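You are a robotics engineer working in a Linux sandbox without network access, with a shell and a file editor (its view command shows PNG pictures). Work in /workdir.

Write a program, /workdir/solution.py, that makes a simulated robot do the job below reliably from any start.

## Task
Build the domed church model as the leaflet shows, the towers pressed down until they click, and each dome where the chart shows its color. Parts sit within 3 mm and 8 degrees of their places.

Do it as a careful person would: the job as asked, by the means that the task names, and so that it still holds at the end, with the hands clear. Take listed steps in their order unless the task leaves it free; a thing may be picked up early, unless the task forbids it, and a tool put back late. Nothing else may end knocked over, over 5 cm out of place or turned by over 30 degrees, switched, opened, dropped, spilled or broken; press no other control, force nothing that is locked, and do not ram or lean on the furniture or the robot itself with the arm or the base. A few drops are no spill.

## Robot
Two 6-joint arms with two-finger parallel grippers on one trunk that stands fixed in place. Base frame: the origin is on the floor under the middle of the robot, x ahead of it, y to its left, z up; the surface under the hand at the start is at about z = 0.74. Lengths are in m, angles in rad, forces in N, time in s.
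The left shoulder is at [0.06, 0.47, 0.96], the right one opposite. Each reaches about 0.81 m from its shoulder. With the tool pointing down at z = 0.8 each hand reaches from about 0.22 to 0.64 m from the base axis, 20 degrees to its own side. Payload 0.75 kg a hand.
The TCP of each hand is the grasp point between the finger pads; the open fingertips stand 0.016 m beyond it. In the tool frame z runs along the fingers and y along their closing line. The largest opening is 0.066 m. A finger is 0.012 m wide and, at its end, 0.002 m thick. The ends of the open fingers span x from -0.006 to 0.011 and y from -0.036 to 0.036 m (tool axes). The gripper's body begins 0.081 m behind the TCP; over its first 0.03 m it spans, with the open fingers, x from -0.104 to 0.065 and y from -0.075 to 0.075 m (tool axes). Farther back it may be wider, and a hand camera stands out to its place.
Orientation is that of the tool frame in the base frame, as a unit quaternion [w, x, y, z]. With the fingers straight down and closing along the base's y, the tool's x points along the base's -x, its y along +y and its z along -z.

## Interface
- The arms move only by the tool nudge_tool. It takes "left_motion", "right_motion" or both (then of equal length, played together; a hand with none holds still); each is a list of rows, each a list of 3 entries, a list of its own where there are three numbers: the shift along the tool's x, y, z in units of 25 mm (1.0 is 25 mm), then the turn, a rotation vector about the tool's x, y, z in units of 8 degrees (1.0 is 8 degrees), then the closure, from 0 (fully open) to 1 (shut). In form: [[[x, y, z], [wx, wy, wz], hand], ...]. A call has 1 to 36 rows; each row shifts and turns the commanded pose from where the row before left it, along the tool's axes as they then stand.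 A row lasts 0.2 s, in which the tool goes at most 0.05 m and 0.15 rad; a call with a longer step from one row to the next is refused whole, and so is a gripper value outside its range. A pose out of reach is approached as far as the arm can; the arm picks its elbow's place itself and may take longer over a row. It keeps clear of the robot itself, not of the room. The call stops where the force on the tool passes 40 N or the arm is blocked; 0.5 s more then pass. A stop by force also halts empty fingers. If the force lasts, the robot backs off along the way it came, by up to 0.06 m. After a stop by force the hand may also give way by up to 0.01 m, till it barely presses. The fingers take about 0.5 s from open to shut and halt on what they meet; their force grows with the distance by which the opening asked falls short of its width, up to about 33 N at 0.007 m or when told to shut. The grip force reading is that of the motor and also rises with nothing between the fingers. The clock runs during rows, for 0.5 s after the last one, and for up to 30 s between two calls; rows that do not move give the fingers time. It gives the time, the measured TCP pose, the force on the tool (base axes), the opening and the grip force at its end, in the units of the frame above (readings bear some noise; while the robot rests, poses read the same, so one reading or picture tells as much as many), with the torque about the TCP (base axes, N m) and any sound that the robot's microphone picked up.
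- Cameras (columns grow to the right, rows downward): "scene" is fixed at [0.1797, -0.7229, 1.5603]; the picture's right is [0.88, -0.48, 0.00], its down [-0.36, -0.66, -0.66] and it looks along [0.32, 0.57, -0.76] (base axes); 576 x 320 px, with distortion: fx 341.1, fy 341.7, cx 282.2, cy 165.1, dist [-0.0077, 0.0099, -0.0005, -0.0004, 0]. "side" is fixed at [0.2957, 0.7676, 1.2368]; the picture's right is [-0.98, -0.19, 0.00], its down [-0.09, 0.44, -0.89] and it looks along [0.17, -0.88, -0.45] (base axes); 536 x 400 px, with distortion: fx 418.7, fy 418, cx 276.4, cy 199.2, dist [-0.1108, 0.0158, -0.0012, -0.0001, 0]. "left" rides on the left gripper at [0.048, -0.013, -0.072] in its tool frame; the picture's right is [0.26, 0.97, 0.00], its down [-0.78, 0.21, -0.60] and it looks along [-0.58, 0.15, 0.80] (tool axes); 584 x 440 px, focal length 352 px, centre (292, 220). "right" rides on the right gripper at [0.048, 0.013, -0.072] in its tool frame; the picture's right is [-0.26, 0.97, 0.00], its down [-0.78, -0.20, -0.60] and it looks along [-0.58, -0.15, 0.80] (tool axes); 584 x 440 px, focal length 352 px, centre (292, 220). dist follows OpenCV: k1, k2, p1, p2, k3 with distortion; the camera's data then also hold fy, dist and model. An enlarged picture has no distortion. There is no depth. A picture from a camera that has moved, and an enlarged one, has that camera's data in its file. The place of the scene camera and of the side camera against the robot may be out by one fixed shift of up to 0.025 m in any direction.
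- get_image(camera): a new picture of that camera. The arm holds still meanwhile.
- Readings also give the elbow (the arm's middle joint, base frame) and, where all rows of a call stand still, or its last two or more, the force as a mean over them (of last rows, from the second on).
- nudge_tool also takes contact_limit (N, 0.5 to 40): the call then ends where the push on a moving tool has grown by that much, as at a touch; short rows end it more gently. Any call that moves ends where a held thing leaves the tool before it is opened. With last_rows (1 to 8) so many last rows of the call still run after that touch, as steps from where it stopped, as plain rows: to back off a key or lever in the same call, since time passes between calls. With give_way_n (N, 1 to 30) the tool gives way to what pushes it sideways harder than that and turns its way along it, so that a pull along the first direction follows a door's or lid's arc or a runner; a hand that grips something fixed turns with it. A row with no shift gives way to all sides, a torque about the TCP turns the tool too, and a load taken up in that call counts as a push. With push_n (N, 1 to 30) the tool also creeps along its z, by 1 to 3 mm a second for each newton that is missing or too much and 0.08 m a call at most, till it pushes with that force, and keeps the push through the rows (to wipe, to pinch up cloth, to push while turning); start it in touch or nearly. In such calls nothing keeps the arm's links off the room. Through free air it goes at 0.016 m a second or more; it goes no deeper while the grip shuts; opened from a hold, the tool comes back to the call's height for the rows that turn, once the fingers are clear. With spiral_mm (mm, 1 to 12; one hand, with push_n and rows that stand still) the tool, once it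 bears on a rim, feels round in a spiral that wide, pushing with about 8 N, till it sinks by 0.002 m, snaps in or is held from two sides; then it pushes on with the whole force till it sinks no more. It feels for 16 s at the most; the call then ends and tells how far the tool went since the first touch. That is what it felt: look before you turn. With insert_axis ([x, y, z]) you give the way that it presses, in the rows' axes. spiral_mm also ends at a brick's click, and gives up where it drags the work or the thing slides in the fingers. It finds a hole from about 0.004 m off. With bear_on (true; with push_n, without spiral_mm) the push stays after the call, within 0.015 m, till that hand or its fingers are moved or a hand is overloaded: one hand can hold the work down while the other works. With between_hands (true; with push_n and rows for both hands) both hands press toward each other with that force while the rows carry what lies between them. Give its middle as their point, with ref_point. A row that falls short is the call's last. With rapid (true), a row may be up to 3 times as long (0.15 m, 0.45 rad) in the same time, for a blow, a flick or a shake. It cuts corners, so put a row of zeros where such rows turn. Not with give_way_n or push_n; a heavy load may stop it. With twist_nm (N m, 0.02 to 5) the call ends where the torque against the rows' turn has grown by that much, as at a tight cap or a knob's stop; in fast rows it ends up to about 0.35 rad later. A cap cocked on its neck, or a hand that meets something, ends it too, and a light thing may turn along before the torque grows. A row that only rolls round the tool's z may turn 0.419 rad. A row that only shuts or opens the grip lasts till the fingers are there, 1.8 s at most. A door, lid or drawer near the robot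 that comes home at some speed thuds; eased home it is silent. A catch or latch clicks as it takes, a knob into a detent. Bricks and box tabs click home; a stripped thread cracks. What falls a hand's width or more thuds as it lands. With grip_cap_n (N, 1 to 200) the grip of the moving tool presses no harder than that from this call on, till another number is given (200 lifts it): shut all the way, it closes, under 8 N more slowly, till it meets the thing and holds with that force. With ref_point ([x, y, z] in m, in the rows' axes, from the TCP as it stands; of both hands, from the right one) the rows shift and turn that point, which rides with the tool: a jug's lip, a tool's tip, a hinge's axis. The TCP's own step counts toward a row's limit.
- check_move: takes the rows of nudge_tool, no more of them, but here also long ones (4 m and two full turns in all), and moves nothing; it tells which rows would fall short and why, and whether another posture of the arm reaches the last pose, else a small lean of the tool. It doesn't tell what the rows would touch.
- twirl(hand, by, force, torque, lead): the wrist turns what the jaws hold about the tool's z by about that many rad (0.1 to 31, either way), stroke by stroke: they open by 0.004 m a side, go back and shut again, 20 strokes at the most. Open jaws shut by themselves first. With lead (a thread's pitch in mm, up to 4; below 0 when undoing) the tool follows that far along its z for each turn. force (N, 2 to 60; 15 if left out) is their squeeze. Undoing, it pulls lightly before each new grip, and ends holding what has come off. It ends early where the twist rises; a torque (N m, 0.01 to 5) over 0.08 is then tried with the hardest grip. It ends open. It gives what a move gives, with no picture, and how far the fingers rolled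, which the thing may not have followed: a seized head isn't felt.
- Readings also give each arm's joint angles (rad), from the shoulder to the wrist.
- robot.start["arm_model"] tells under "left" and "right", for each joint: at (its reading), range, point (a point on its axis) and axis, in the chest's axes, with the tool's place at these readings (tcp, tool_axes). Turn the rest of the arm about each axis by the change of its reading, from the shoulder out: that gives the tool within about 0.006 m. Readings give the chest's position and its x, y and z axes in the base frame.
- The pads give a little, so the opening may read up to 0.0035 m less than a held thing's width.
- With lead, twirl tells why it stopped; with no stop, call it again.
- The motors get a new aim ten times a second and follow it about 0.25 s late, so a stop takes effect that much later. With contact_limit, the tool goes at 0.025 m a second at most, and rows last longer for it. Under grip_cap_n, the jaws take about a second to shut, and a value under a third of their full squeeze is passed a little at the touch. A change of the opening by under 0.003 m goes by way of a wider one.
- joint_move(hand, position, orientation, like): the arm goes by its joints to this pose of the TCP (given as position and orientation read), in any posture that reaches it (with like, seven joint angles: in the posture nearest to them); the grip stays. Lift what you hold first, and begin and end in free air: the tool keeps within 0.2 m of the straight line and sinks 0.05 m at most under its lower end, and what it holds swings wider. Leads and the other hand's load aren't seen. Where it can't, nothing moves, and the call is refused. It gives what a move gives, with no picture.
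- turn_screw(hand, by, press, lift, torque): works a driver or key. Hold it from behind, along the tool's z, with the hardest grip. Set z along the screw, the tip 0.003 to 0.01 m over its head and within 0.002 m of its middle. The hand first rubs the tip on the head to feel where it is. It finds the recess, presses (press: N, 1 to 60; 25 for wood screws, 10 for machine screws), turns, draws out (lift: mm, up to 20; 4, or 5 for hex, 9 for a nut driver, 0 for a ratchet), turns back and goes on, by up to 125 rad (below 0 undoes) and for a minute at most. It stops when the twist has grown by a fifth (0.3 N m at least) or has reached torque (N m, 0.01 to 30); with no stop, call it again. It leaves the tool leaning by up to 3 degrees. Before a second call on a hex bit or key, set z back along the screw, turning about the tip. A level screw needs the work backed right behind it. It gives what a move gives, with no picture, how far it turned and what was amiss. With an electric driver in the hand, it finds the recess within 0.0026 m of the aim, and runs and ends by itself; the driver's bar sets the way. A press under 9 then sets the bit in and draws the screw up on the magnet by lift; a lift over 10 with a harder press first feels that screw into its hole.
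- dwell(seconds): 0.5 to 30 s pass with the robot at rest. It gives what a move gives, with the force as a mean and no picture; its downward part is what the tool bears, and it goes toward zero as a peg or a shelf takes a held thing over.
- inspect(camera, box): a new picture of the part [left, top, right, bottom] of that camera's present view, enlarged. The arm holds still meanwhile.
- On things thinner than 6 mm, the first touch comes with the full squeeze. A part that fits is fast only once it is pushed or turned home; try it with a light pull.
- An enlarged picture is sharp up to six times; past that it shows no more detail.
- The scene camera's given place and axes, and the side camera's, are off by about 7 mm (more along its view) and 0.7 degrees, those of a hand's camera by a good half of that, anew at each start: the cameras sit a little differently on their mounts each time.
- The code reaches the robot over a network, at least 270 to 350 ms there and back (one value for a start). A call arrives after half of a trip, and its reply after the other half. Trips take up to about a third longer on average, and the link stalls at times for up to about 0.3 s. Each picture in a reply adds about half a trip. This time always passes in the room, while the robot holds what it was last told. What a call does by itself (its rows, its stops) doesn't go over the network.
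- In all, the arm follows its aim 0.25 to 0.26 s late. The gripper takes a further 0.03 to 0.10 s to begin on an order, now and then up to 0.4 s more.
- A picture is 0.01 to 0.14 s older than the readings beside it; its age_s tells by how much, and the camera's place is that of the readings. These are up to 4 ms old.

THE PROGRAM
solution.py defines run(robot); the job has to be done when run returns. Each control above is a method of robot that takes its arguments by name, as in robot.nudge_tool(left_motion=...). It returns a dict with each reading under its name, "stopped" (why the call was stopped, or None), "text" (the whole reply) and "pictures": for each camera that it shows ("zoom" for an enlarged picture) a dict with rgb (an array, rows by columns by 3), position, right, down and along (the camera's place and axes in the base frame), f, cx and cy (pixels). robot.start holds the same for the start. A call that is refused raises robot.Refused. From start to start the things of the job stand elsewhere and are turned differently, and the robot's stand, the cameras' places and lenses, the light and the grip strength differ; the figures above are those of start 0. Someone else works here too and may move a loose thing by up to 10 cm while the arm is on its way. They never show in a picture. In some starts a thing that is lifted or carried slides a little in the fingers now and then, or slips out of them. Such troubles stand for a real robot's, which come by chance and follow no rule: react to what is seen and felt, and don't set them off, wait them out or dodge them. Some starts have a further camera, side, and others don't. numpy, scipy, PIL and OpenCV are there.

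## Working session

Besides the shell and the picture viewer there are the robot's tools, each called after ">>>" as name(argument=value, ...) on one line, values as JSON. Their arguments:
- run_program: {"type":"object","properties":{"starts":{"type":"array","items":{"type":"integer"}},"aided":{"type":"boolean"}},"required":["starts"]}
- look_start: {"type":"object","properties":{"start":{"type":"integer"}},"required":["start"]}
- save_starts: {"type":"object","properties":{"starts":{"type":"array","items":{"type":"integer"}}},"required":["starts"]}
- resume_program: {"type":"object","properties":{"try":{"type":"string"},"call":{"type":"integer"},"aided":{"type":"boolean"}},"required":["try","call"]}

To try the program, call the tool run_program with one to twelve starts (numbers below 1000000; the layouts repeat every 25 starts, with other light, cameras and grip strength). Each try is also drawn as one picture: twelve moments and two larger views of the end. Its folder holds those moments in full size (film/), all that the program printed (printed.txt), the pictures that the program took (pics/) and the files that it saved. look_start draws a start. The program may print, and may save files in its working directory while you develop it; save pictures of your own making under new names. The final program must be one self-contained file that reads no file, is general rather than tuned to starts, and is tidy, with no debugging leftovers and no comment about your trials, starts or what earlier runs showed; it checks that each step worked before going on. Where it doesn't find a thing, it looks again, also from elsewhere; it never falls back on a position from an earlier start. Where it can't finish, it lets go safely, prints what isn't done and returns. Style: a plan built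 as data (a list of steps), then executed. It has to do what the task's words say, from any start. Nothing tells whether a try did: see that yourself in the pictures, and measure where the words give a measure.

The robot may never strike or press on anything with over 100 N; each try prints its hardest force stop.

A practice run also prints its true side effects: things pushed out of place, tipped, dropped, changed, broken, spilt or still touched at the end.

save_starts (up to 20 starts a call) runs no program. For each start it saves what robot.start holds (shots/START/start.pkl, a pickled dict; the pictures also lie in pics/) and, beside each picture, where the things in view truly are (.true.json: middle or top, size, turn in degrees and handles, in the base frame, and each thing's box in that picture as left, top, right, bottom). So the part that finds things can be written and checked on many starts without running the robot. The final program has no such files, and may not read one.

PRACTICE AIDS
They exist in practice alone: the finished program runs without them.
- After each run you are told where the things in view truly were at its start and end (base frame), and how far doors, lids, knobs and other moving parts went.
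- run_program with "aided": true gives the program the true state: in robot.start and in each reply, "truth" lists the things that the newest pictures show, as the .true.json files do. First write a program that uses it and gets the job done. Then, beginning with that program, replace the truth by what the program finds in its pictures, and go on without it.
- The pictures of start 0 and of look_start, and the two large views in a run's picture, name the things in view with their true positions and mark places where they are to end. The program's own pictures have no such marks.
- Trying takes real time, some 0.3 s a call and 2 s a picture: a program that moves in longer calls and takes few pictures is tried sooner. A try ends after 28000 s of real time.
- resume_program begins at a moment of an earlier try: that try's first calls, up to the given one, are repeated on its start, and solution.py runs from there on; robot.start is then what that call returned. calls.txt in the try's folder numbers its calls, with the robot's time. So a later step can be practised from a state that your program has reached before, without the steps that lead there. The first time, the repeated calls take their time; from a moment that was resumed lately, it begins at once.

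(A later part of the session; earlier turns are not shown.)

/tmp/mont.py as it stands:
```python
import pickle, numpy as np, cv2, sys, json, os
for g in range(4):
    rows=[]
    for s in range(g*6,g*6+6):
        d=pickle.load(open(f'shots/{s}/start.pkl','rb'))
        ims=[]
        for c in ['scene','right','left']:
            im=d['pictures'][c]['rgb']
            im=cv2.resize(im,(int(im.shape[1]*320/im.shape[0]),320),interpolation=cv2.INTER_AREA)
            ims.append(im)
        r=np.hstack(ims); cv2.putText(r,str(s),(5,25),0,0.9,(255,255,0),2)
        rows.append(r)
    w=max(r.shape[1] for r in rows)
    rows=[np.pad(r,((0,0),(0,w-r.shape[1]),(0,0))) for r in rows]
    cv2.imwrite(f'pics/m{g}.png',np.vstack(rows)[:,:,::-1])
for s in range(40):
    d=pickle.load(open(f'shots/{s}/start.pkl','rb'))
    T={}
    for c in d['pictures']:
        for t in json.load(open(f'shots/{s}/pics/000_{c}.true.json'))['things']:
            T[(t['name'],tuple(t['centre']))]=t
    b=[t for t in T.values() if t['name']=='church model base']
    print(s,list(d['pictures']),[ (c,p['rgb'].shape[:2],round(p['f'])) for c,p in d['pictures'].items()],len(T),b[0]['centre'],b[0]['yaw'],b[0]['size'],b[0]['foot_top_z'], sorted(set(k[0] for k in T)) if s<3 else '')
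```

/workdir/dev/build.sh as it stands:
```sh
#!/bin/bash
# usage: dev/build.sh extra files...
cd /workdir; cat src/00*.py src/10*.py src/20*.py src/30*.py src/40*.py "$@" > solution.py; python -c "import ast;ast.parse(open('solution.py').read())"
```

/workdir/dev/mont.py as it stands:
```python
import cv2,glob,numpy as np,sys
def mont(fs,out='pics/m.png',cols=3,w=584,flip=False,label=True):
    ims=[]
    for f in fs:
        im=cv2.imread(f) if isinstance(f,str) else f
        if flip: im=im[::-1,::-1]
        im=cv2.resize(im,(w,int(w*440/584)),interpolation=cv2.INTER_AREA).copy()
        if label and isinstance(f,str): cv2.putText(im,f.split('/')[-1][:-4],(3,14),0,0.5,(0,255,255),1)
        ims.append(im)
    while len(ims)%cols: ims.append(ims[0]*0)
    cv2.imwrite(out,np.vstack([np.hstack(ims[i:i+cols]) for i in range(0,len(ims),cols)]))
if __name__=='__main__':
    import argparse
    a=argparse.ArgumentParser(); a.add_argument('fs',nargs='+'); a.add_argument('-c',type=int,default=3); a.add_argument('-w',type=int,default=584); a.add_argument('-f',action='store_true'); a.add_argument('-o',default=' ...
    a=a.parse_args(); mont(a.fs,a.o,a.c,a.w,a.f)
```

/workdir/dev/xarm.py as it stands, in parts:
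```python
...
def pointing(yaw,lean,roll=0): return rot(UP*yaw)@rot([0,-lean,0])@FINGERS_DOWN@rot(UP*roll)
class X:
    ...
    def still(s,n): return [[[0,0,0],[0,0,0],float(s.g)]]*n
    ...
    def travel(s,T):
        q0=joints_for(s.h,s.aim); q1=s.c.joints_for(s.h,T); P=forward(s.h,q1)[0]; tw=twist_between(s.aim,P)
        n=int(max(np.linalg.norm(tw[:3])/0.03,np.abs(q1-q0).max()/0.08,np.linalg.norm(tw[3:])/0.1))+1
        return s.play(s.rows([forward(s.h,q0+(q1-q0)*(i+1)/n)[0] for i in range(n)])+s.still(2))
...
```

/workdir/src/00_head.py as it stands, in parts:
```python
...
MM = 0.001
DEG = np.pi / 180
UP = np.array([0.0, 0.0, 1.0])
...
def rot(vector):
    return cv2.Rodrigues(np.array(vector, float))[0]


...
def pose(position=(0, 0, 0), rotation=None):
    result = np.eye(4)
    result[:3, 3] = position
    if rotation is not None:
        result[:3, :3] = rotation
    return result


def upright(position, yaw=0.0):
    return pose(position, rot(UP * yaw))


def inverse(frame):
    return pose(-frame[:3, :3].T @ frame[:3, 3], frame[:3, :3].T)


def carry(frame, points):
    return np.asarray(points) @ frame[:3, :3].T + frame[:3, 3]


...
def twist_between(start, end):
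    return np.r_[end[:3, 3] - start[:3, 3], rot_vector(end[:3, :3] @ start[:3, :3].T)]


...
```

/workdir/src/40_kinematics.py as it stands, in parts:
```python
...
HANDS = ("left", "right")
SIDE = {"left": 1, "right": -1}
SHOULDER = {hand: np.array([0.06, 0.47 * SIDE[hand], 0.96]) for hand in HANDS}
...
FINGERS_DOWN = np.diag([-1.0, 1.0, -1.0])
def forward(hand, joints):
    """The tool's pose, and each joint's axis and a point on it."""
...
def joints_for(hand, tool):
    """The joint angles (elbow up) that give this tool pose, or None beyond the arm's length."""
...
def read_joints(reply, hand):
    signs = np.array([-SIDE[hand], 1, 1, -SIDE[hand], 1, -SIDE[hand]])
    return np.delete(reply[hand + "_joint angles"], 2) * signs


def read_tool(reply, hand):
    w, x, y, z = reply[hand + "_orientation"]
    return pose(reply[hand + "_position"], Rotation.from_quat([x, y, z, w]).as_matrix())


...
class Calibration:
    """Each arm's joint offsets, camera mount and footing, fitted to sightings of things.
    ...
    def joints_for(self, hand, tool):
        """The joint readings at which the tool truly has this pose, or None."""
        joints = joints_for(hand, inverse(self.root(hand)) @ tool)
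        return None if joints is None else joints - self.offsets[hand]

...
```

View /workdir/pics/m.png

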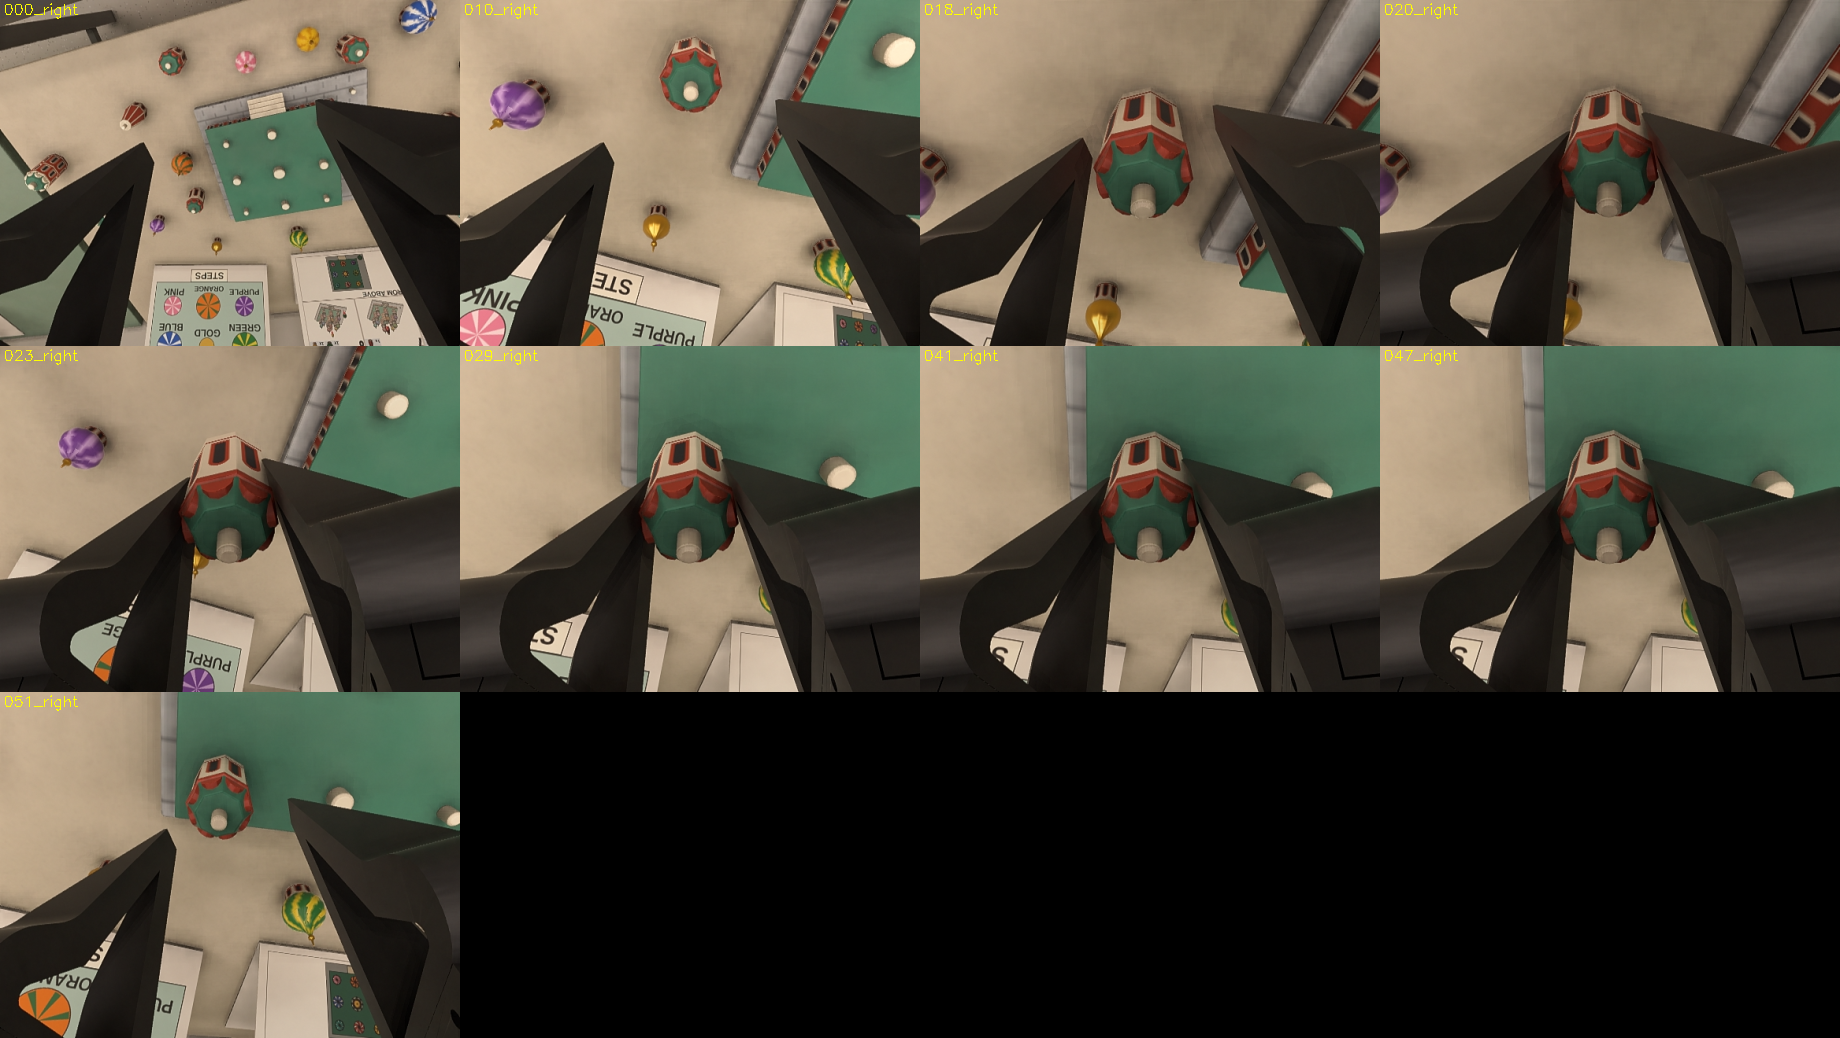

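```bash
cd /workdir && cat > dev/t_reach.py <<'EOF'
exec(open('dev/lib.py').read())
def truth(n):
    out={}
    for f in glob.glob(f'shots/{n}/pics/*.true.json'):
        for t in json.load(open(f))['things']: out[(t['name'],tuple(t['centre']))]=t
    return list(out.values())
def minlean(p):
    best=(99,None)
    for h in HANDS:
        az=np.arctan2(p[1]-SHOULDER[h][1],p[0]-0.06)
        for l in range(0,90,1):
            R=rot(UP*az)@rot([0,-l*DEG,0])@FINGERS_DOWN
            q=joints_for(h,pose(p,R))
            if q is not None and q[2]>0.55: best=min(best,(l,h[0])); break
    return best
for n in range(25):
    T=truth(n); b=[t for t in T if 'base' in t['name']][0]; B=upright(np.r_[b['centre'][:2],0.74],b['yaw']*DEG)
    L=[minlean(carry(B,np.r_[np.array([17.5,8.5])+70*np.array([i,j]),80]*MM)) for i in(-1,0,1) for j in(-1,0,1)]
    P=[t for t in T if 'base' not in t['name']]
    PLn=sorted([minlean(np.r_[t['centre'][:2],0.77])[0] for t in P])
    gap=[]
    for t in P:
        l=carry(inverse(B),t['centre'])[:2]; gap.append(np.linalg.norm(np.maximum(np.abs(l)-[0.1275,0.1165],0))-t['size'][0]/2)
    print(n,b['centre'][:2],b['yaw'],'pegs',sorted(L)[::-1][:5],'centre',L[4][0],'tree',minlean(carry(B,[-.1045,-.0915,0.04]))[0],'parts',PLn[-4:],'gap %.0f'%(min(gap)*1000))
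EOF
python dev/t_reach.py | tr -d "'"
```

```text
0 [0.461, -0.094] -90.0 pegs [(15, r), (2, r), (0, r), (0, r), (0, r)] centre 0 tree 0 parts [0, 6, 12, 30] gap 19
1 [0.515, -0.129] -91.0 pegs [(21, r), (9, r), (5, r), (0, r), (0, r)] centre 0 tree 0 parts [0, 13, 15, 20] gap 33
2 [0.545, -0.072] 93.0 pegs [(34, l), (28, r), (18, l), (17, r), (11, r)] centre 11 tree 17 parts [4, 10, 20, 31] gap 50
3 [0.514, -0.242] 84.0 pegs [(5, r), (0, r), (0, r), (0, r), (0, r)] centre 0 tree 0 parts [14, 15, 16, 37] gap 45
4 [0.516, 0.04] -90.0 pegs [(31, l), (26, r), (18, l), (15, l), (10, r)] centre 15 tree 0 parts [0, 2, 16, 20] gap 28
5 [0.53, 0.005] -90.0 pegs [(37, r), (28, l), (23, r), (20, r), (11, l)] centre 20 tree 0 parts [0, 0, 3, 5] gap 43
6 [0.467, -0.161] -90.0 pegs [(4, r), (0, r), (0, r), (0, r), (0, r)] centre 0 tree 0 parts [0, 0, 12, 36] gap 21
7 [0.537, -0.015] -1.0 pegs [(42, r), (31, l), (28, r), (25, r), (14, l)] centre 25 tree 0 parts [0, 0, 4, 17] gap 31
8 [0.474, -0.005] -17.0 pegs [(23, r), (23, l), (13, r), (6, r), (5, l)] centre 13 tree 0 parts [0, 0, 0, 13] gap 49
9 [0.573, -0.011] 177.0 pegs [(39, r), (35, l), (25, r), (23, r), (17, l)] centre 23 tree 46 parts [0, 15, 25, 30] gap 33
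10 [0.517, -0.111] -90.0 pegs [(24, r), (12, r), (8, r), (3, r), (0, r)] centre 0 tree 0 parts [0, 21, 26, 35] gap 21
11 [0.467, -0.061] -90.0 pegs [(23, r), (9, r), (8, r), (0, r), (0, r)] centre 0 tree 0 parts [0, 0, 0, 8] gap 22
12 [0.466, -0.108] -84.0 pegs [(13, r), (3, r), (0, r), (0, r), (0, r)] centre 0 tree 0 parts [0, 21, 24, 43] gap 45
13 [0.467, -0.06] -90.0 pegs [(23, r), (9, r), (9, r), (0, r), (0, r)] centre 0 tree 0 parts [0, 14, 14, 39] gap 21
14 [0.378, -0.168] -92.0 pegs [(0, r), (0, r), (0, r), (0, r), (0, r)] centre 0 tree 0 parts [0, 0, 3, 17] gap 25
15 [0.583, 0.171] -89.0 pegs [(37, l), (25, l), (19, l), (16, l), (8, l)] centre 8 tree 0 parts [1, 3, 13, 20] gap 47
16 [0.465, -0.07] -90.0 pegs [(20, r), (7, r), (6, r), (0, r), (0, r)] centre 0 tree 0 parts [0, 11, 24, 32] gap 27
17 [0.517, -0.051] 93.0 pegs [(25, r), (23, l), (14, r), (9, r), (8, l)] centre 9 tree 13 parts [0, 0, 0, 0] gap 37
18 [0.51, -0.021] 176.0 pegs [(22, l), (21, r), (7, r), (7, r), (6, l)] centre 7 tree 29 parts [0, 0, 0, 0] gap 63
19 [0.49, -0.032] -89.0 pegs [(25, l), (20, r), (10, l), (8, r), (5, r)] centre 5 tree 0 parts [0, 0, 0, 0] gap 22
20 [0.585, -0.098] 91.0 pegs [(48, r), (33, r), (29, r), (22, r), (16, r)] centre 16 tree 23 parts [0, 4, 14, 17] gap 24
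21 [0.517, -0.061] -90.0 pegs [(34, r), (21, r), (18, r), (9, r), (5, r)] centre 5 tree 0 parts [11, 15, 18, 34] gap 34
22 [0.479, -0.009] -87.0 pegs [(23, r), (17, l), (10, r), (7, r), (3, l)] centre 7 tree 0 parts [0, 0, 17, 22] gap 37
23 [0.467, 0.039] -90.0 pegs [(20, l), (15, r), (7, l), (6, l), (0, r)] centre 6 tree 0 parts [0, 0, 0, 15] gap 27
24 [0.517, -0.061] -90.0 pegs [(34, r), (21, r), (18, r), (9, r), (5, r)] centre 5 tree 0 parts [0, 0, 41, 46] gap 16
```

```bash
cd /workdir && cat > dev/t_k.py <<'EOF'
exec(open('dev/lib.py').read())
L=pickle.load(open(sys.argv[1]+'/log.pkl','rb'))
for tag,h,r,g,aim in L:
    q=joints_for(h,read_tool(r,h)); qa=joints_for(h,aim); T,ax,pt=forward(h,q)
    J=np.c_[np.cross(ax,T[:3,3]-pt),ax]
    tau=J@np.r_[r[h+'_ft_force'],r[h+'_ft_torque']]
    print(tag.ljust(8),'dq mrad',((q-qa)*1000).round(1),'tau',tau.round(2),'q',q.round(2))
EOF
python dev/t_k.py runs/011_start0; python dev/mont.py -c 2 -w 800 shots/5/pics/*scene.png shots/5/pics/*left.png shots/20/pics/*scene.png shots/24/pics/*scene.png
```

```text
above    dq mrad [ 1.7  9.2 10.6  6.7 -0.5  0.1] tau [-0.07  0.56  0.58  0.01  0.16  0.  ] q [ 0.45  0.62  1.39 -0.06  1.09 -0.06]
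at       dq mrad [-0.1  4.9  3.6 20.   4.  -9. ] tau [-0.59  0.63  0.95 -0.14  0.42  0.05] q [ 0.45  0.73  1.46 -0.04  0.92 -0.06]
shut     dq mrad [ 1.   4.6  2.8 12.   4.3 -5.7] tau [-0.1  -0.16  0.22  0.03  0.19  0.04] q [ 0.45  0.73  1.46 -0.05  0.92 -0.06]
lifted   dq mrad [ 0.  14.2 23.2  8.9 -9.1 -3.8] tau [ 0.04  1.22  0.69 -0.04 -0.04 -0.02] q [ 0.45  0.56  1.4  -0.04  1.17 -0.07]
hover    dq mrad [ -0.8   1.4 -14.2  12.2   9.   -3.2] tau [ 0.41 -0.09  0.07  0.16  0.12  0.  ] q [ 0.56  0.91  0.91 -0.04  1.31  0.17]
down     dq mrad [ -2.5 -20.7  -9.8   9.4  30.9  -4. ] tau [ -0.09 -10.05  -2.38  -0.18   2.77   0.01] q [ 0.56  0.92  0.96 -0.03  1.24  0.17]
pushed   dq mrad [ -3.2 -20.2  -5.7  11.   19.3  -2.6] tau [  0.01 -13.43  -1.6   -0.2    5.13   0.08] q [ 0.56  0.92  0.96 -0.03  1.22  0.17]
end      dq mrad [  7.3  19.   13.    8.8 -18.5   5.4] tau [ 0.13  1.35  0.55  0.04 -0.22  0.02] q [ 0.57  0.86  0.89 -0.03  1.37  0.17]
```

View /workdir/pics/m.png

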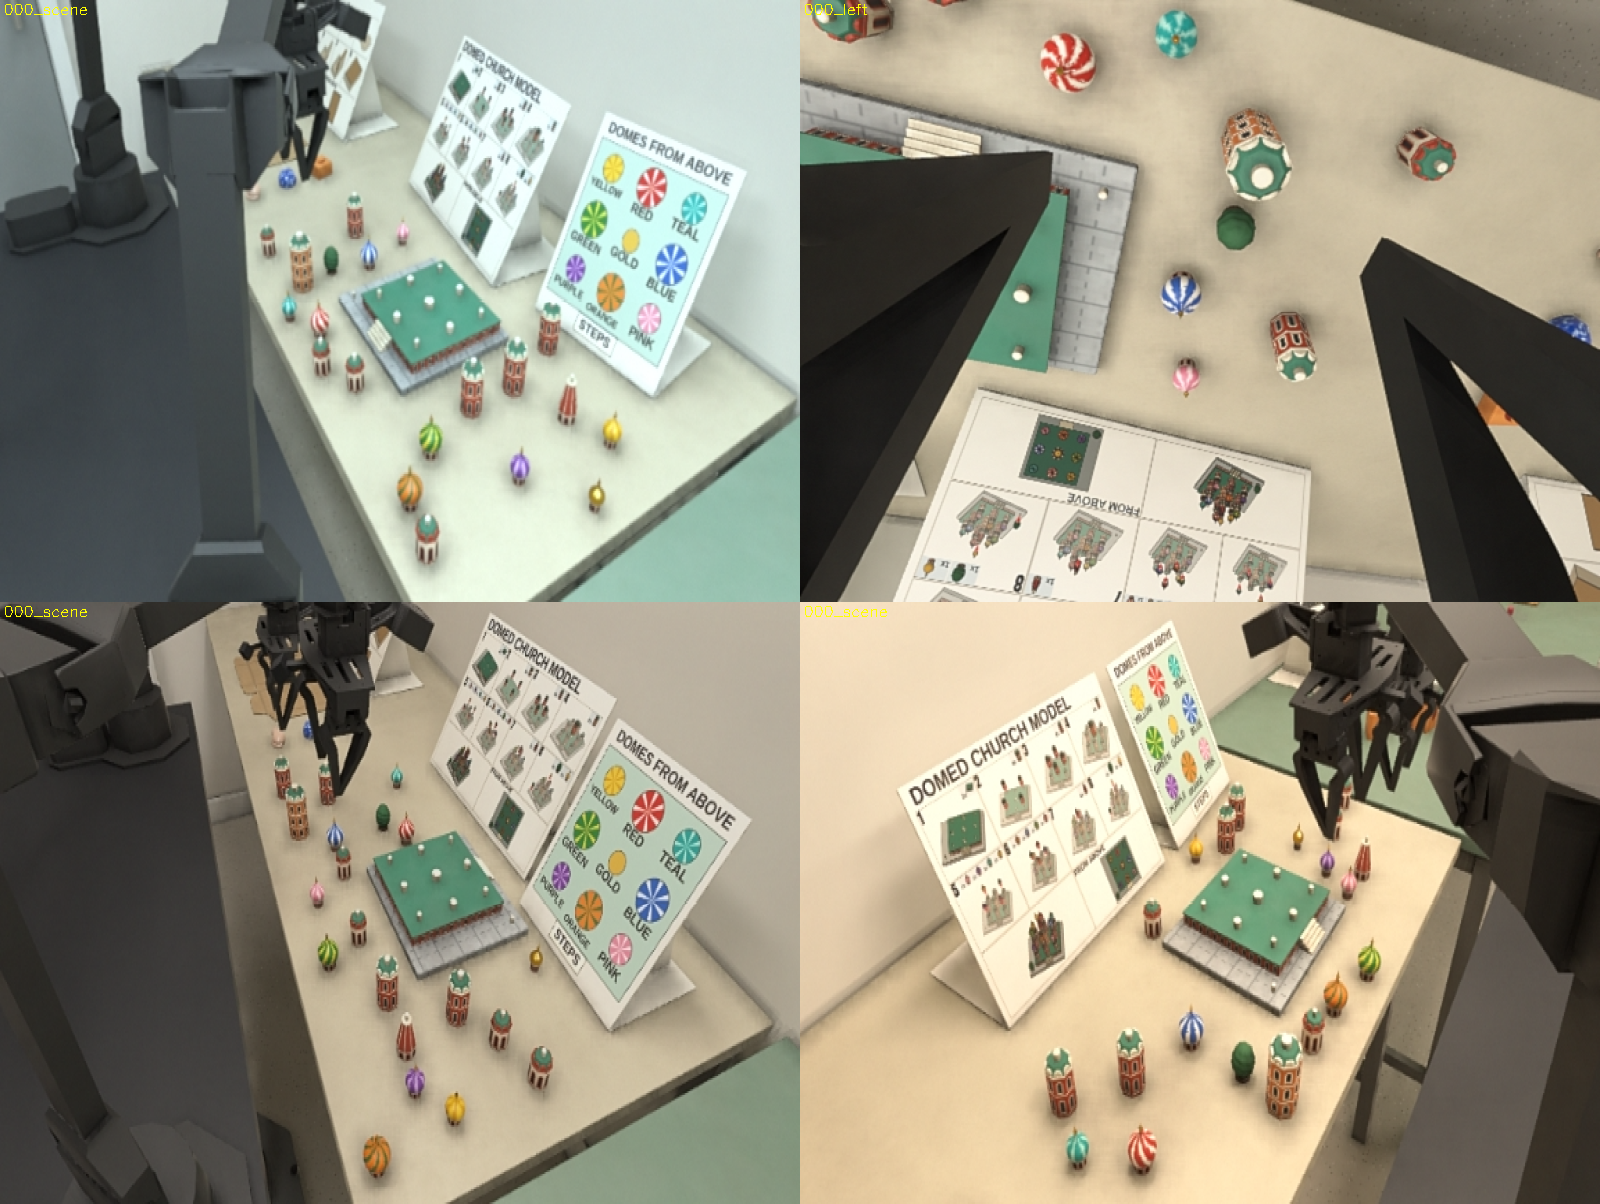

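```bash
cd /workdir && cat > dev/x2.py <<'EOF'
def run(robot):
    c=Calibration(robot.start); A={h:X(robot,h,c,robot.start) for h in HANDS}; out=[]
    for h in HANDS: A[h].travel(pose([0.3,0.5*SIDE[h],1.05],pointing(0,0)))
    for rad,lean in((0.36,0),(0.55,0),(0.67,0.5)):
        for h in HANDS: A[h].travel(pose(SHOULDER[h]+[rad*np.cos(0.5),-SIDE[h]*rad*np.sin(0.5),-0.06],pointing(-SIDE[h]*0.5,lean)))
        q0={h:joints_for(h,A[h].aim) for h in HANDS}
        seq=[-40,-30,-20,-10,0,10,20,30,35,40,35,30,25,20,15,10,5,0,-5,-10,-20,-30,-33,-36,-26,-16,-11,-6,-1,4,9,14,24]
        for d in seq:
            rows={h+'_motion':A[h].rows([forward(h,q0[h]+d*0.001*np.array([1,1,-1,1,1,1]))[0]])+A[h].still(2) for h in HANDS}
            r=robot.nudge_tool(**rows); out.append((rad,d,{h:(joints_for(h,A[h].aim),joints_for(h,read_tool(r,h)),read_joints(r,h)) for h in HANDS}))
    pickle.dump(out,open('log.pkl','wb'))
EOF
dev/build.sh dev/xarm.py dev/x2.py
```

```text
(no output)
```

>>> run_program(starts=[0,5,18], aided=true)

```text
start 0: the program ran to its end; ended at 173 s after 107 calls; force stops 0; side effects: none; picture: runs/012_start0/film.png
truly, at the start (base frame, m): church model base middle [0.461, -0.094, 0.763], turned -90.0 degrees; small dome middle [0.286, -0.046, 0.766], turned 122.0 degrees; small dome middle [0.639, 0.203, 0.766], turned 116.0 degrees; small dome middle [0.554, -0.365, 0.766], turned 155.0 degrees; small dome middle [0.295, -0.129, 0.766], turned 76.0 degrees; large dome middle [0.438, 0.321, 0.77], turned 10.0 degrees; large dome middle [0.645, -0.097, 0.77], turned 43.0 degrees; large dome middle [0.292, 0.085, 0.77], turned 83.0 degrees; large dome middle [0.429, -0.267, 0.77], turned 4.0 degrees; tent spire middle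 [0.331, -0.312, 0.773], turned -91.0 degrees; top dome middle [0.639, -0.266, 0.763], turned -56.0 degrees; model tree middle [0.37, 0.168, 0.762], turned 149.0 degrees; short tower middle [0.454, 0.15, 0.767], turned 17.0 degrees; short tower middle [0.27, -0.225, 0.767], turned 158.0 degrees; short tower middle [0.31, 0.008, 0.767], turned -88.0 degrees; short tower middle [0.509, -0.27, 0.767], turned 141.0 degrees
truly, at the end (base frame, m): church model base middle [0.461, -0.094, 0.763], turned -90.0 degrees; small dome middle [0.286, -0.046, 0.766], turned 122.0 degrees; small dome middle [0.639, 0.203, 0.766], turned 116.0 degrees; small dome middle [0.554, -0.365, 0.766], turned 155.0 degrees; small dome middle [0.295, -0.129, 0.766], turned 76.0 degrees; large dome middle [0.438, 0.321, 0.77], turned 10.0 degrees; large dome middle [0.645, -0.097, 0.77], turned 43.0 degrees; large dome middle [0.292, 0.085, 0.77], turned 83.0 degrees; large dome middle [0.429, -0.267, 0.77], turned 4.0 degrees; tent spire middle [0.331, -0.312, 0.773], turned -91.0 degrees; top dome middle [0.639, -0.266, 0.763], turned -56.0 degrees; model tree middle [0.37, 0.168, 0.762], turned 149.0 degrees; short tower middle [0.454, 0.15, 0.767], turned 17.0 degrees; short tower middle [0.27, -0.225, 0.767], turned 158.0 degrees; short tower middle [0.31, 0.008, 0.767], turned -88.0 degrees; short tower middle [0.509, -0.27, 0.767], turned 141.0 degrees

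start 5: the program ran to its end; ended at 176 s after 107 calls; force stops 0; side effects: none; picture: runs/012_start5/film.png
truly, at the start (base frame, m): church model base middle [0.53, 0.005, 0.763], turned -90.0 degrees; small dome middle [0.655, -0.361, 0.766], turned -74.0 degrees; small dome middle [0.314, 0.141, 0.766], turned 130.0 degrees; small dome middle [0.494, -0.334, 0.766], turned 87.0 degrees; small dome middle [0.619, 0.224, 0.766], turned -112.0 degrees; large dome middle [0.349, 0.073, 0.77], turned -154.0 degrees; large dome middle [0.403, -0.232, 0.77], turned -123.0 degrees; large dome middle [0.517, 0.194, 0.77], turned -114.0 degrees; large dome middle [0.335, -0.282, 0.77], turned 107.0 degrees; tent spire middle [0.628, -0.293, 0.773], turned -116.0 degrees; top dome middle [0.562, -0.42, 0.763], turned 49.0 degrees; model tree middle [0.441, 0.222, 0.762], turned -86.0 degrees; short tower middle [0.343, 0.345, 0.767], turned 15.0 degrees; short tower middle [0.355, -0.065, 0.767], turned 103.0 degrees; short tower middle [0.319, -0.006, 0.767], turned 100.0 degrees; short tower middle [0.321, -0.35, 0.767], turned -173.0 degrees
truly, at the end (base frame, m): church model base middle [0.53, 0.005, 0.763], turned -90.0 degrees; small dome middle [0.655, -0.361, 0.766], turned -74.0 degrees; small dome middle [0.314, 0.141, 0.766], turned 130.0 degrees; small dome middle [0.494, -0.334, 0.766], turned 87.0 degrees; small dome middle [0.619, 0.224, 0.766], turned -112.0 degrees; large dome middle [0.349, 0.073, 0.77], turned -154.0 degrees; large dome middle [0.403, -0.232, 0.77], turned -123.0 degrees; large dome middle [0.517, 0.194, 0.77], turned -114.0 degrees; large dome middle [0.335, -0.282, 0.77], turned 107.0 degrees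; tent spire middle [0.628, -0.293, 0.773], turned -116.0 degrees; top dome middle [0.562, -0.42, 0.763], turned 49.0 degrees; model tree middle [0.441, 0.222, 0.762], turned -86.0 degrees; short tower middle [0.343, 0.345, 0.767], turned 15.0 degrees; short tower middle [0.355, -0.065, 0.767], turned 103.0 degrees; short tower middle [0.319, -0.006, 0.767], turned 100.0 degrees; short tower middle [0.321, -0.35, 0.767], turned -173.0 degrees

start 18: the program ran to its end; ended at 167 s after 107 calls; force stops 0; side effects: none; picture: runs/012_start18/film.png
truly, at the start (base frame, m): church model base middle [0.51, -0.021, 0.763], turned 176.0 degrees; small dome middle [0.601, -0.381, 0.766], turned -24.0 degrees; small dome middle [0.279, 0.218, 0.766], turned 98.0 degrees; small dome middle [0.298, -0.14, 0.766], turned -138.0 degrees; small dome middle [0.537, 0.316, 0.766], turned 8.0 degrees; large dome middle [0.301, 0.02, 0.77], turned -82.0 degrees; large dome middle [0.457, -0.237, 0.77], turned -95.0 degrees; large dome middle [0.583, 0.37, 0.77], turned -78.0 degrees; large dome middle [0.276, -0.204, 0.77], turned 175.0 degrees; tent spire middle [0.537, -0.421, 0.773], turned -60.0 degrees; top dome middle [0.475, -0.386, 0.763], turned -130.0 degrees; model tree middle [0.324, 0.277, 0.762], turned 27.0 degrees; short tower middle [0.417, 0.184, 0.767], turned 119.0 degrees; short tower middle [0.377, -0.213, 0.767], turned 0.0 degrees; short tower middle [0.298, 0.133, 0.767], turned 96.0 degrees; short tower middle [0.394, -0.315, 0.767], turned -124.0 degrees
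truly, at the end (base frame, m): church model base middle [0.51, -0.021, 0.763], turned 176.0 degrees; small dome middle [0.601, -0.381, 0.766], turned -24.0 degrees; small dome middle [0.279, 0.218, 0.766], turned 98.0 degrees; small dome middle [0.298, -0.14, 0.766], turned -138.0 degrees; small dome middle [0.537, 0.316, 0.766], turned 8.0 degrees; large dome middle [0.301, 0.02, 0.77], turned -82.0 degrees; large dome middle [0.457, -0.237, 0.77], turned -95.0 degrees; large dome middle [0.583, 0.37, 0.77], turned -78.0 degrees; large dome middle [0.276, -0.204, 0.77], turned 175.0 degrees; tent spire middle [0.537, -0.421, 0.773], turned -60.0 degrees; top dome middle [0.475, -0.386, 0.763], turned -130.0 degrees; model tree middle [0.324, 0.277, 0.762], turned 27.0 degrees; short tower middle [0.417, 0.184, 0.767], turned 119.0 degrees; short tower middle [0.377, -0.213, 0.767], turned 0.0 degrees; short tower middle [0.298, 0.133, 0.767], turned 96.0 degrees; short tower middle [0.394, -0.315, 0.767], turned -124.0 degrees
```

```bash
cd /workdir && cat dev/plot.py; cat > dev/t_h.py <<'EOF'
exec(open('dev/lib.py').read())
im=np.full((3*300,6*300,3),255,np.uint8); cols=[(255,0,0),(0,150,0),(0,0,255),(200,0,200),(0,160,200),(100,100,100)]
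for si,s in enumerate((0,5,18)):
    out=pickle.load(open(f'runs/012_start{s}/log.pkl','rb'))
    for hi,h in enumerate(HANDS):
        for ri,rad in enumerate((0.36,0.55,0.67)):
            o=[x for x in out if x[0]==rad]; c=np.array([x[2][h][0] for x in o]); q=np.array([x[2][h][1] for x in o]); c0=c[4]
            for j in range(6):
                pts=np.c_[j*300+150+(c[:,j]-c0[j])*3000,ri*300+150-(q[:,j]-c0[j])*2400].astype(np.int32)
                cv2.polylines(im,[pts],False,cols[si*2+hi],1,cv2.LINE_AA)
                cv2.line(im,(j*300,ri*300+270),(j*300+300,ri*300+30),(200,200,200))
            lag=(q-c)*1000; print(s,h,rad,'up',lag[9].round(0),'down',lag[23].round(0),'width',(lag[23]-lag[9]).round(0))
cv2.imwrite('pics/m.png',im)
EOF
python dev/t_h.py
```

```text
import cv2, numpy as np
def plot(series,out='pics/m.png',W=1400,H=230):
    ims=[]
    cols=[(0,0,220),(0,150,0),(220,0,0),(0,160,200),(200,0,200),(150,150,0),(0,0,0)]
    for title,ys in series:
        im=np.full((H,W,3),255,np.uint8); ys=[np.array(y,float) for y in ys]
        lo=min(np.nanmin(y) for y in ys); hi=max(np.nanmax(y) for y in ys)+1e-9
        Y=lambda v:int(H-10-(v-lo)/(hi-lo)*(H-30))
        st=10**np.floor(np.log10((hi-lo)/2)); st*= 1 if (hi-lo)/st<10 else 2
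        for v in np.arange(np.ceil(lo/st)*st,hi,st):
            cv2.line(im,(0,Y(v)),(W,Y(v)),(225,225,225) if abs(v)>1e-9 else (150,150,150),1); cv2.putText(im,f'{v:.3g}',(0,Y(v)),0,0.4,(0,0,0))
        for y,c in zip(ys,cols):
            pts=np.array([(int(40+i*(W-50)/max(1,len(y)-1)),Y(v)) for i,v in enumerate(y) if np.isfinite(v)])
            cv2.polylines(im,[pts],False,c,1,cv2.LINE_AA)
            for p in pts: cv2.circle(im,tuple(map(int,p)),2,c,-1)
        cv2.putText(im,title,(50,12),0,0.5,(0,0,0)); ims.append(im)
    cv2.imwrite(out,np.vstack(ims))
0 left 0.36 up [ -2.  -7.   9. -10.  -3.  -1.] down [ 1. 17. -8. -3.  5.  4.] width [  3.  24. -16.   7.   8.   5.]
0 left 0.55 up [ -2.  -5.   8. -14.  -3.   1.] down [  5.  33. -16.  -4.  14.   6.] width [  7.  37. -24.   9.  16.   4.]
0 left 0.67 up [ -1.  18. -32. -14.  24.   2.] down [  5.  34. -10.  -8.  10.   5.] width [  6.  17.  21.   5. -14.   2.]
0 right 0.36 up [-1. -7.  9.  6. -4. -6.] down [-3. 15. -2. 19.  1. -7.] width [ -1.  22. -11.  13.   5.  -1.]
0 right 0.55 up [-1.  1. -7.  3.  5.  0.] down [ 3. 28. -0. 11. -0.  1.] width [ 4. 26.  7.  8. -6.  1.]
0 right 0.67 up [ -4.  13. -24.   8.  20.  -7.] down [  3.  42. -26.   8.  19.   6.] width [ 7. 29. -2.  0. -1. 12.]
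5 left 0.36 up [  2.  -9.   8. -16.  -2.   9.] down [ 3. 12. -5. -3. -0.  4.] width [  0.  21. -13.  13.   2.  -5.]
5 left 0.55 up [ -1.  -3.   2. -11.  -2.  -1.] down [  4.  33. -17.  -6.  11.   4.] width [  5.  36. -18.   5.  13.   5.]
5 left 0.67 up [ -1.   5.  -7. -11.   5.  -3.] down [  4.  42. -31.  -5.  21.   3.] width [  5.  37. -24.   6.  16.   6.]
5 right 0.36 up [ -2.  -3.   4.   5.   2. -11.] down [ -4.  14.  -8.  15.   1. -13.] width [ -2.  17. -12.  10.  -1.  -2.]
5 right 0.55 up [ -5.  -5.   8.   9.  -3. -10.] down [ 0. 26. -3. 15.  3.  2.] width [  6.  31. -11.   6.   6.  12.]
5 right 0.67 up [-3.  5. -7.  7.  8. -4.] down [  0.  37. -16.  15.  17.   0.] width [ 3. 32. -9.  9.  9.  5.]
18 left 0.36 up [-3. -5.  6. -0. -4. -9.] down [ 2. 15. -5.  6.  0. -1.] width [  6.  20. -11.   6.   5.   8.]
18 left 0.55 up [ -2.   6. -14.  -0.  11.  -2.] down [  5.  33. -12.   3.   6.   2.] width [ 7. 27.  2.  3. -6.  4.]
18 left 0.67 up [ -1.  16. -31.  -0.  23.  -0.] down [ -1.  35. -13.   9.  10.  -6.] width [  0.  19.  19.   9. -13.  -6.]
18 right 0.36 up [-3. -8.  7. 10. -1. -4.] down [ -5.  14.  -4.  23.   2. -10.] width [ -1.  22. -11.  12.   3.  -5.]
18 right 0.55 up [-2. -6.  4.  7.  1. -2.] down [ -1.  34. -17.  14.  14.   1.] width [  1.  40. -21.   7.  13.   2.]
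18 right 0.67 up [-1. -4.  6.  2.  1.  1.] down [-1. 28.  1. 18.  2. -5.] width [-0. 32. -5. 16.  0. -5.]
```

View /workdir/pics/m.png

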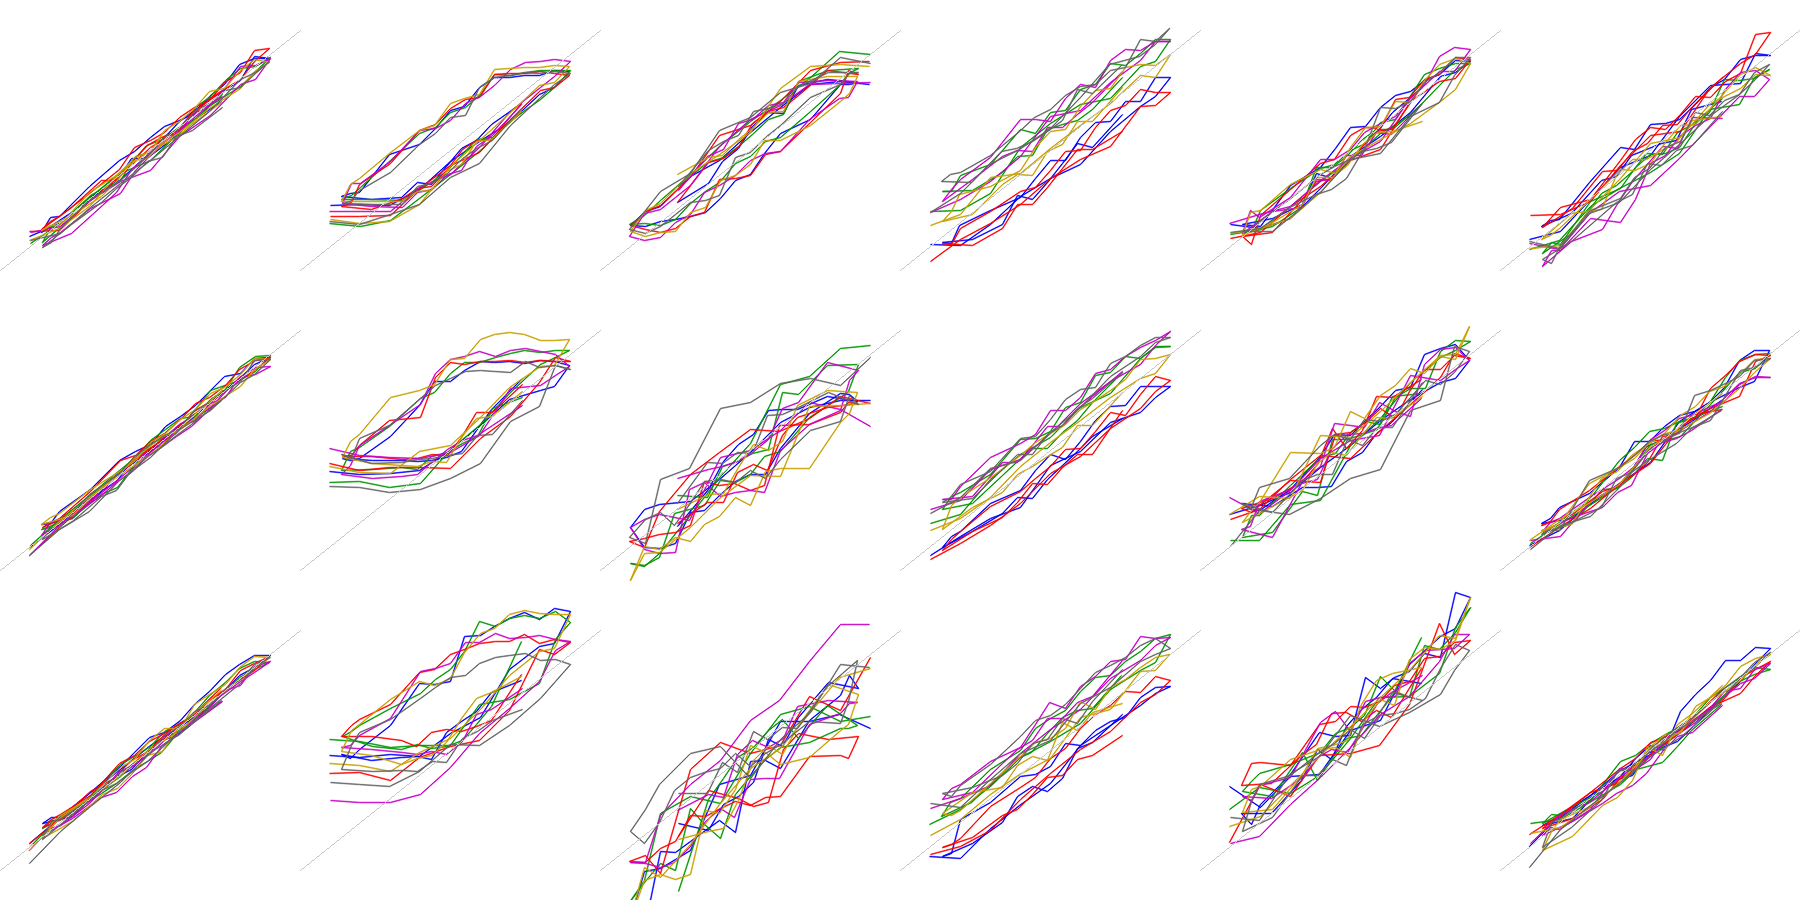

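```bash
cd /workdir && cat > dev/t_h2.py <<'EOF'
exec(open('dev/lib.py').read())
np.set_printoptions(precision=1,linewidth=250)
out=pickle.load(open(f'runs/012_start5/log.pkl','rb')); h='right'
o=[x for x in out if x[0]==0.67]; c0=o[4][2][h][0]
for x in o:
    c,q,j=x[2][h]; print(str(x[1]).rjust(4),'joint reading',((j-c0)*1000).round(0),' pose-vs-joints',twist_between(forward(h,j)[0],forward(h,q)[0])*1000,' cmd err',twist_between(forward(h,c)[0],forward(h,j)[0])[:3]*1000)
EOF
python dev/t_h2.py
```

```text
 -40 joint reading [-41. -22.  51. -26. -38. -38.]  pose-vs-joints [ 0.1 -0.5 -0.8  0.6  1.3 -0.3]  cmd err [ -3.9  -0.1 -16.9]
 -30 joint reading [-29. -22.  51. -19. -34. -26.]  pose-vs-joints [-0.   0.4 -0.2 -0.7 -1.7  1.5]  cmd err [ -4.6   0.5 -13.5]
 -20 joint reading [-22. -22.  37. -14. -22. -23.]  pose-vs-joints [ 0.   0.3  0.   0.2 -0.9 -0.3]  cmd err [-2.4 -1.6 -5.4]
 -10 joint reading [-11. -19.  20.   0. -10. -14.]  pose-vs-joints [ 0.2 -0.  -0.4  0.2 -0.6 -2. ]  cmd err [-1.8  0.2  1.9]
   0 joint reading [-3. -6. 10. 10.  3. -3.]  pose-vs-joints [-0.3  0.6  0.3 -0.3 -1.6  0.9]  cmd err [-1.7 -1.3 -0.4]
  10 joint reading [ 10.   9. -11.  17.  20.   7.]  pose-vs-joints [ 0.  -0.4 -0.5  1.2 -0.8 -2.2]  cmd err [-1.9  0.3 -0. ]
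  20 joint reading [ 18.  16. -11.  31.  20.  14.]  pose-vs-joints [-0.1  0.7  0.4  0.4 -0.2 -1.4]  cmd err [-1.6 -0.3 -0.9]
  30 joint reading [ 29.  28. -25.  40.  36.  23.]  pose-vs-joints [ 0.6 -0.4  0.5  0.  -1.1 -4.2]  cmd err [-2.2 -0.1 -1.2]
  35 joint reading [ 32.  42. -48.  44.  48.  28.]  pose-vs-joints [-0.1 -0.   0.   0.3  0.5 -1.7]  cmd err [-0.1 -0.5 -0.9]
  40 joint reading [ 38.  46. -50.  47.  51.  35.]  pose-vs-joints [ 0.3 -0.6 -0.5  0.5 -0.3 -1.9]  cmd err [-0.4 -0.3 -1.2]
  35 joint reading [ 34.  48. -50.  47.  44.  31.]  pose-vs-joints [-0.2  0.2  0.5  0.9 -0.6 -1.7]  cmd err [-0.4  1.4 -3.7]
  30 joint reading [ 27.  48. -48.  47.  43.  24.]  pose-vs-joints [ 0.4  0.3  1.   2.5 -2.1 -1.5]  cmd err [-0.6  0.8 -6.2]
  25 joint reading [ 25.  48. -48.  38.  43.  23.]  pose-vs-joints [ 0.3 -0.   0.7  1.2 -1.7 -1.3]  cmd err [-1.5  1.8 -8.1]
  20 joint reading [ 18.  46. -41.  35.  37.  17.]  pose-vs-joints [-0.2  0.3 -0.4  1.7  1.2 -0.5]  cmd err [ -1.3   0.7 -10.8]
  15 joint reading [ 13.  46. -25.  28.  20.  12.]  pose-vs-joints [0.2 0.5 0.3 2.3 0.5 0.3]  cmd err [ -1.5   0.2 -17.4]
  10 joint reading [  8.  46. -27.  28.  23.   3.]  pose-vs-joints [ 0.  -0.4  0.   0.5  0.3 -4.1]  cmd err [ -2.2   0.8 -18.7]
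   5 joint reading [  6.  44. -27.  19.  20.   3.]  pose-vs-joints [ 0.2 -0.  -0.1 -0.6 -0.7 -1.3]  cmd err [ -2.5   2.1 -19. ]
   0 joint reading [ -1.  34. -10.  17.   6.  -3.]  pose-vs-joints [-0.1  0.4 -0.3  1.7  1.7  0.5]  cmd err [ -2.4   1.2 -19.5]
  -5 joint reading [ -6.  34. -10.  12.  15.  -9.]  pose-vs-joints [ 0.4 -0.1  0.9 -0.  -1.8 -0.9]  cmd err [ -3.9   0.4 -22.2]
 -10 joint reading [-10.  32. -11.   3.  11. -10.]  pose-vs-joints [-0.1  0.5  0.1 -0.6 -0.6 -0.8]  cmd err [ -3.1   0.8 -22. ]
 -20 joint reading [-22.  13.  10.  -7. -10. -23.]  pose-vs-joints [ 0.1  0.2  0.   1.8 -0.6  0.9]  cmd err [ -2.   -0.1 -19.3]
 -30 joint reading [-31.   8.  11. -16. -11. -31.]  pose-vs-joints [ 0.  -0.2  0.2  1.2 -1.4  1.3]  cmd err [ -2.4   0.6 -20. ]
 -33 joint reading [-32.   1.  22. -17. -22. -33.]  pose-vs-joints [ 0.4 -0.   0.5  1.8 -0.4 -1.4]  cmd err [ -3.    2.2 -19.7]
 -36 joint reading [-36.   1.  22. -21. -20. -35.]  pose-vs-joints [ 0.1  0.5  1.   1.  -1.5  0.9]  cmd err [ -3.    1.2 -21. ]
 -26 joint reading [-29.  -1.  22. -17. -22. -30.]  pose-vs-joints [-0.1  0.1 -0.3 -0.9  0.7  0.1]  cmd err [ -1.   -1.1 -15.7]
 -16 joint reading [-20.  -1.  18.  -7. -11. -23.]  pose-vs-joints [-0.1  0.5  0.3  2.  -0.  -0.4]  cmd err [ -1.4  -2.1 -11.5]
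 -11 joint reading [-17.  -1.   3.   0.  -1. -21.]  pose-vs-joints [ 0.3 -0.3  0.3  2.1 -0.9 -3.2]  cmd err [ 0.3 -2.3 -4.7]
  -6 joint reading [-11.  -1.   3.   3.   1. -14.]  pose-vs-joints [ 0.4  0.5  0.9  2.1 -2.4  0.6]  cmd err [ 0.  -2.1 -3. ]
  -1 joint reading [ -8.  -1.   1.  12.   3. -10.]  pose-vs-joints [-0.2  0.6 -0.3  1.9 -1.2  0.5]  cmd err [ 0.5 -2.5 -0.5]
   4 joint reading [ 1.  4. -4. 14. 13. -2.]  pose-vs-joints [ 0.3  0.3 -0.1  1.  -2.4 -0.8]  cmd err [-1.3 -1.  -1. ]
   9 joint reading [  8.  14. -18.  19.  18.   5.]  pose-vs-joints [ 0.3 -0.5  0.1  0.7  0.8 -1.5]  cmd err [-0.7  0.8 -0.8]
  14 joint reading [ 11.  18. -22.  21.  27.   9.]  pose-vs-joints [-0.1  0.2 -0.3  1.1 -0.7  1.4]  cmd err [-0.5 -1.2 -0.9]
  24 joint reading [ 20.  25. -25.  37.  32.  19.]  pose-vs-joints [ 0.1  0.3  0.   0.8 -1.   0.6]  cmd err [-0.9 -1.  -1.1]
```

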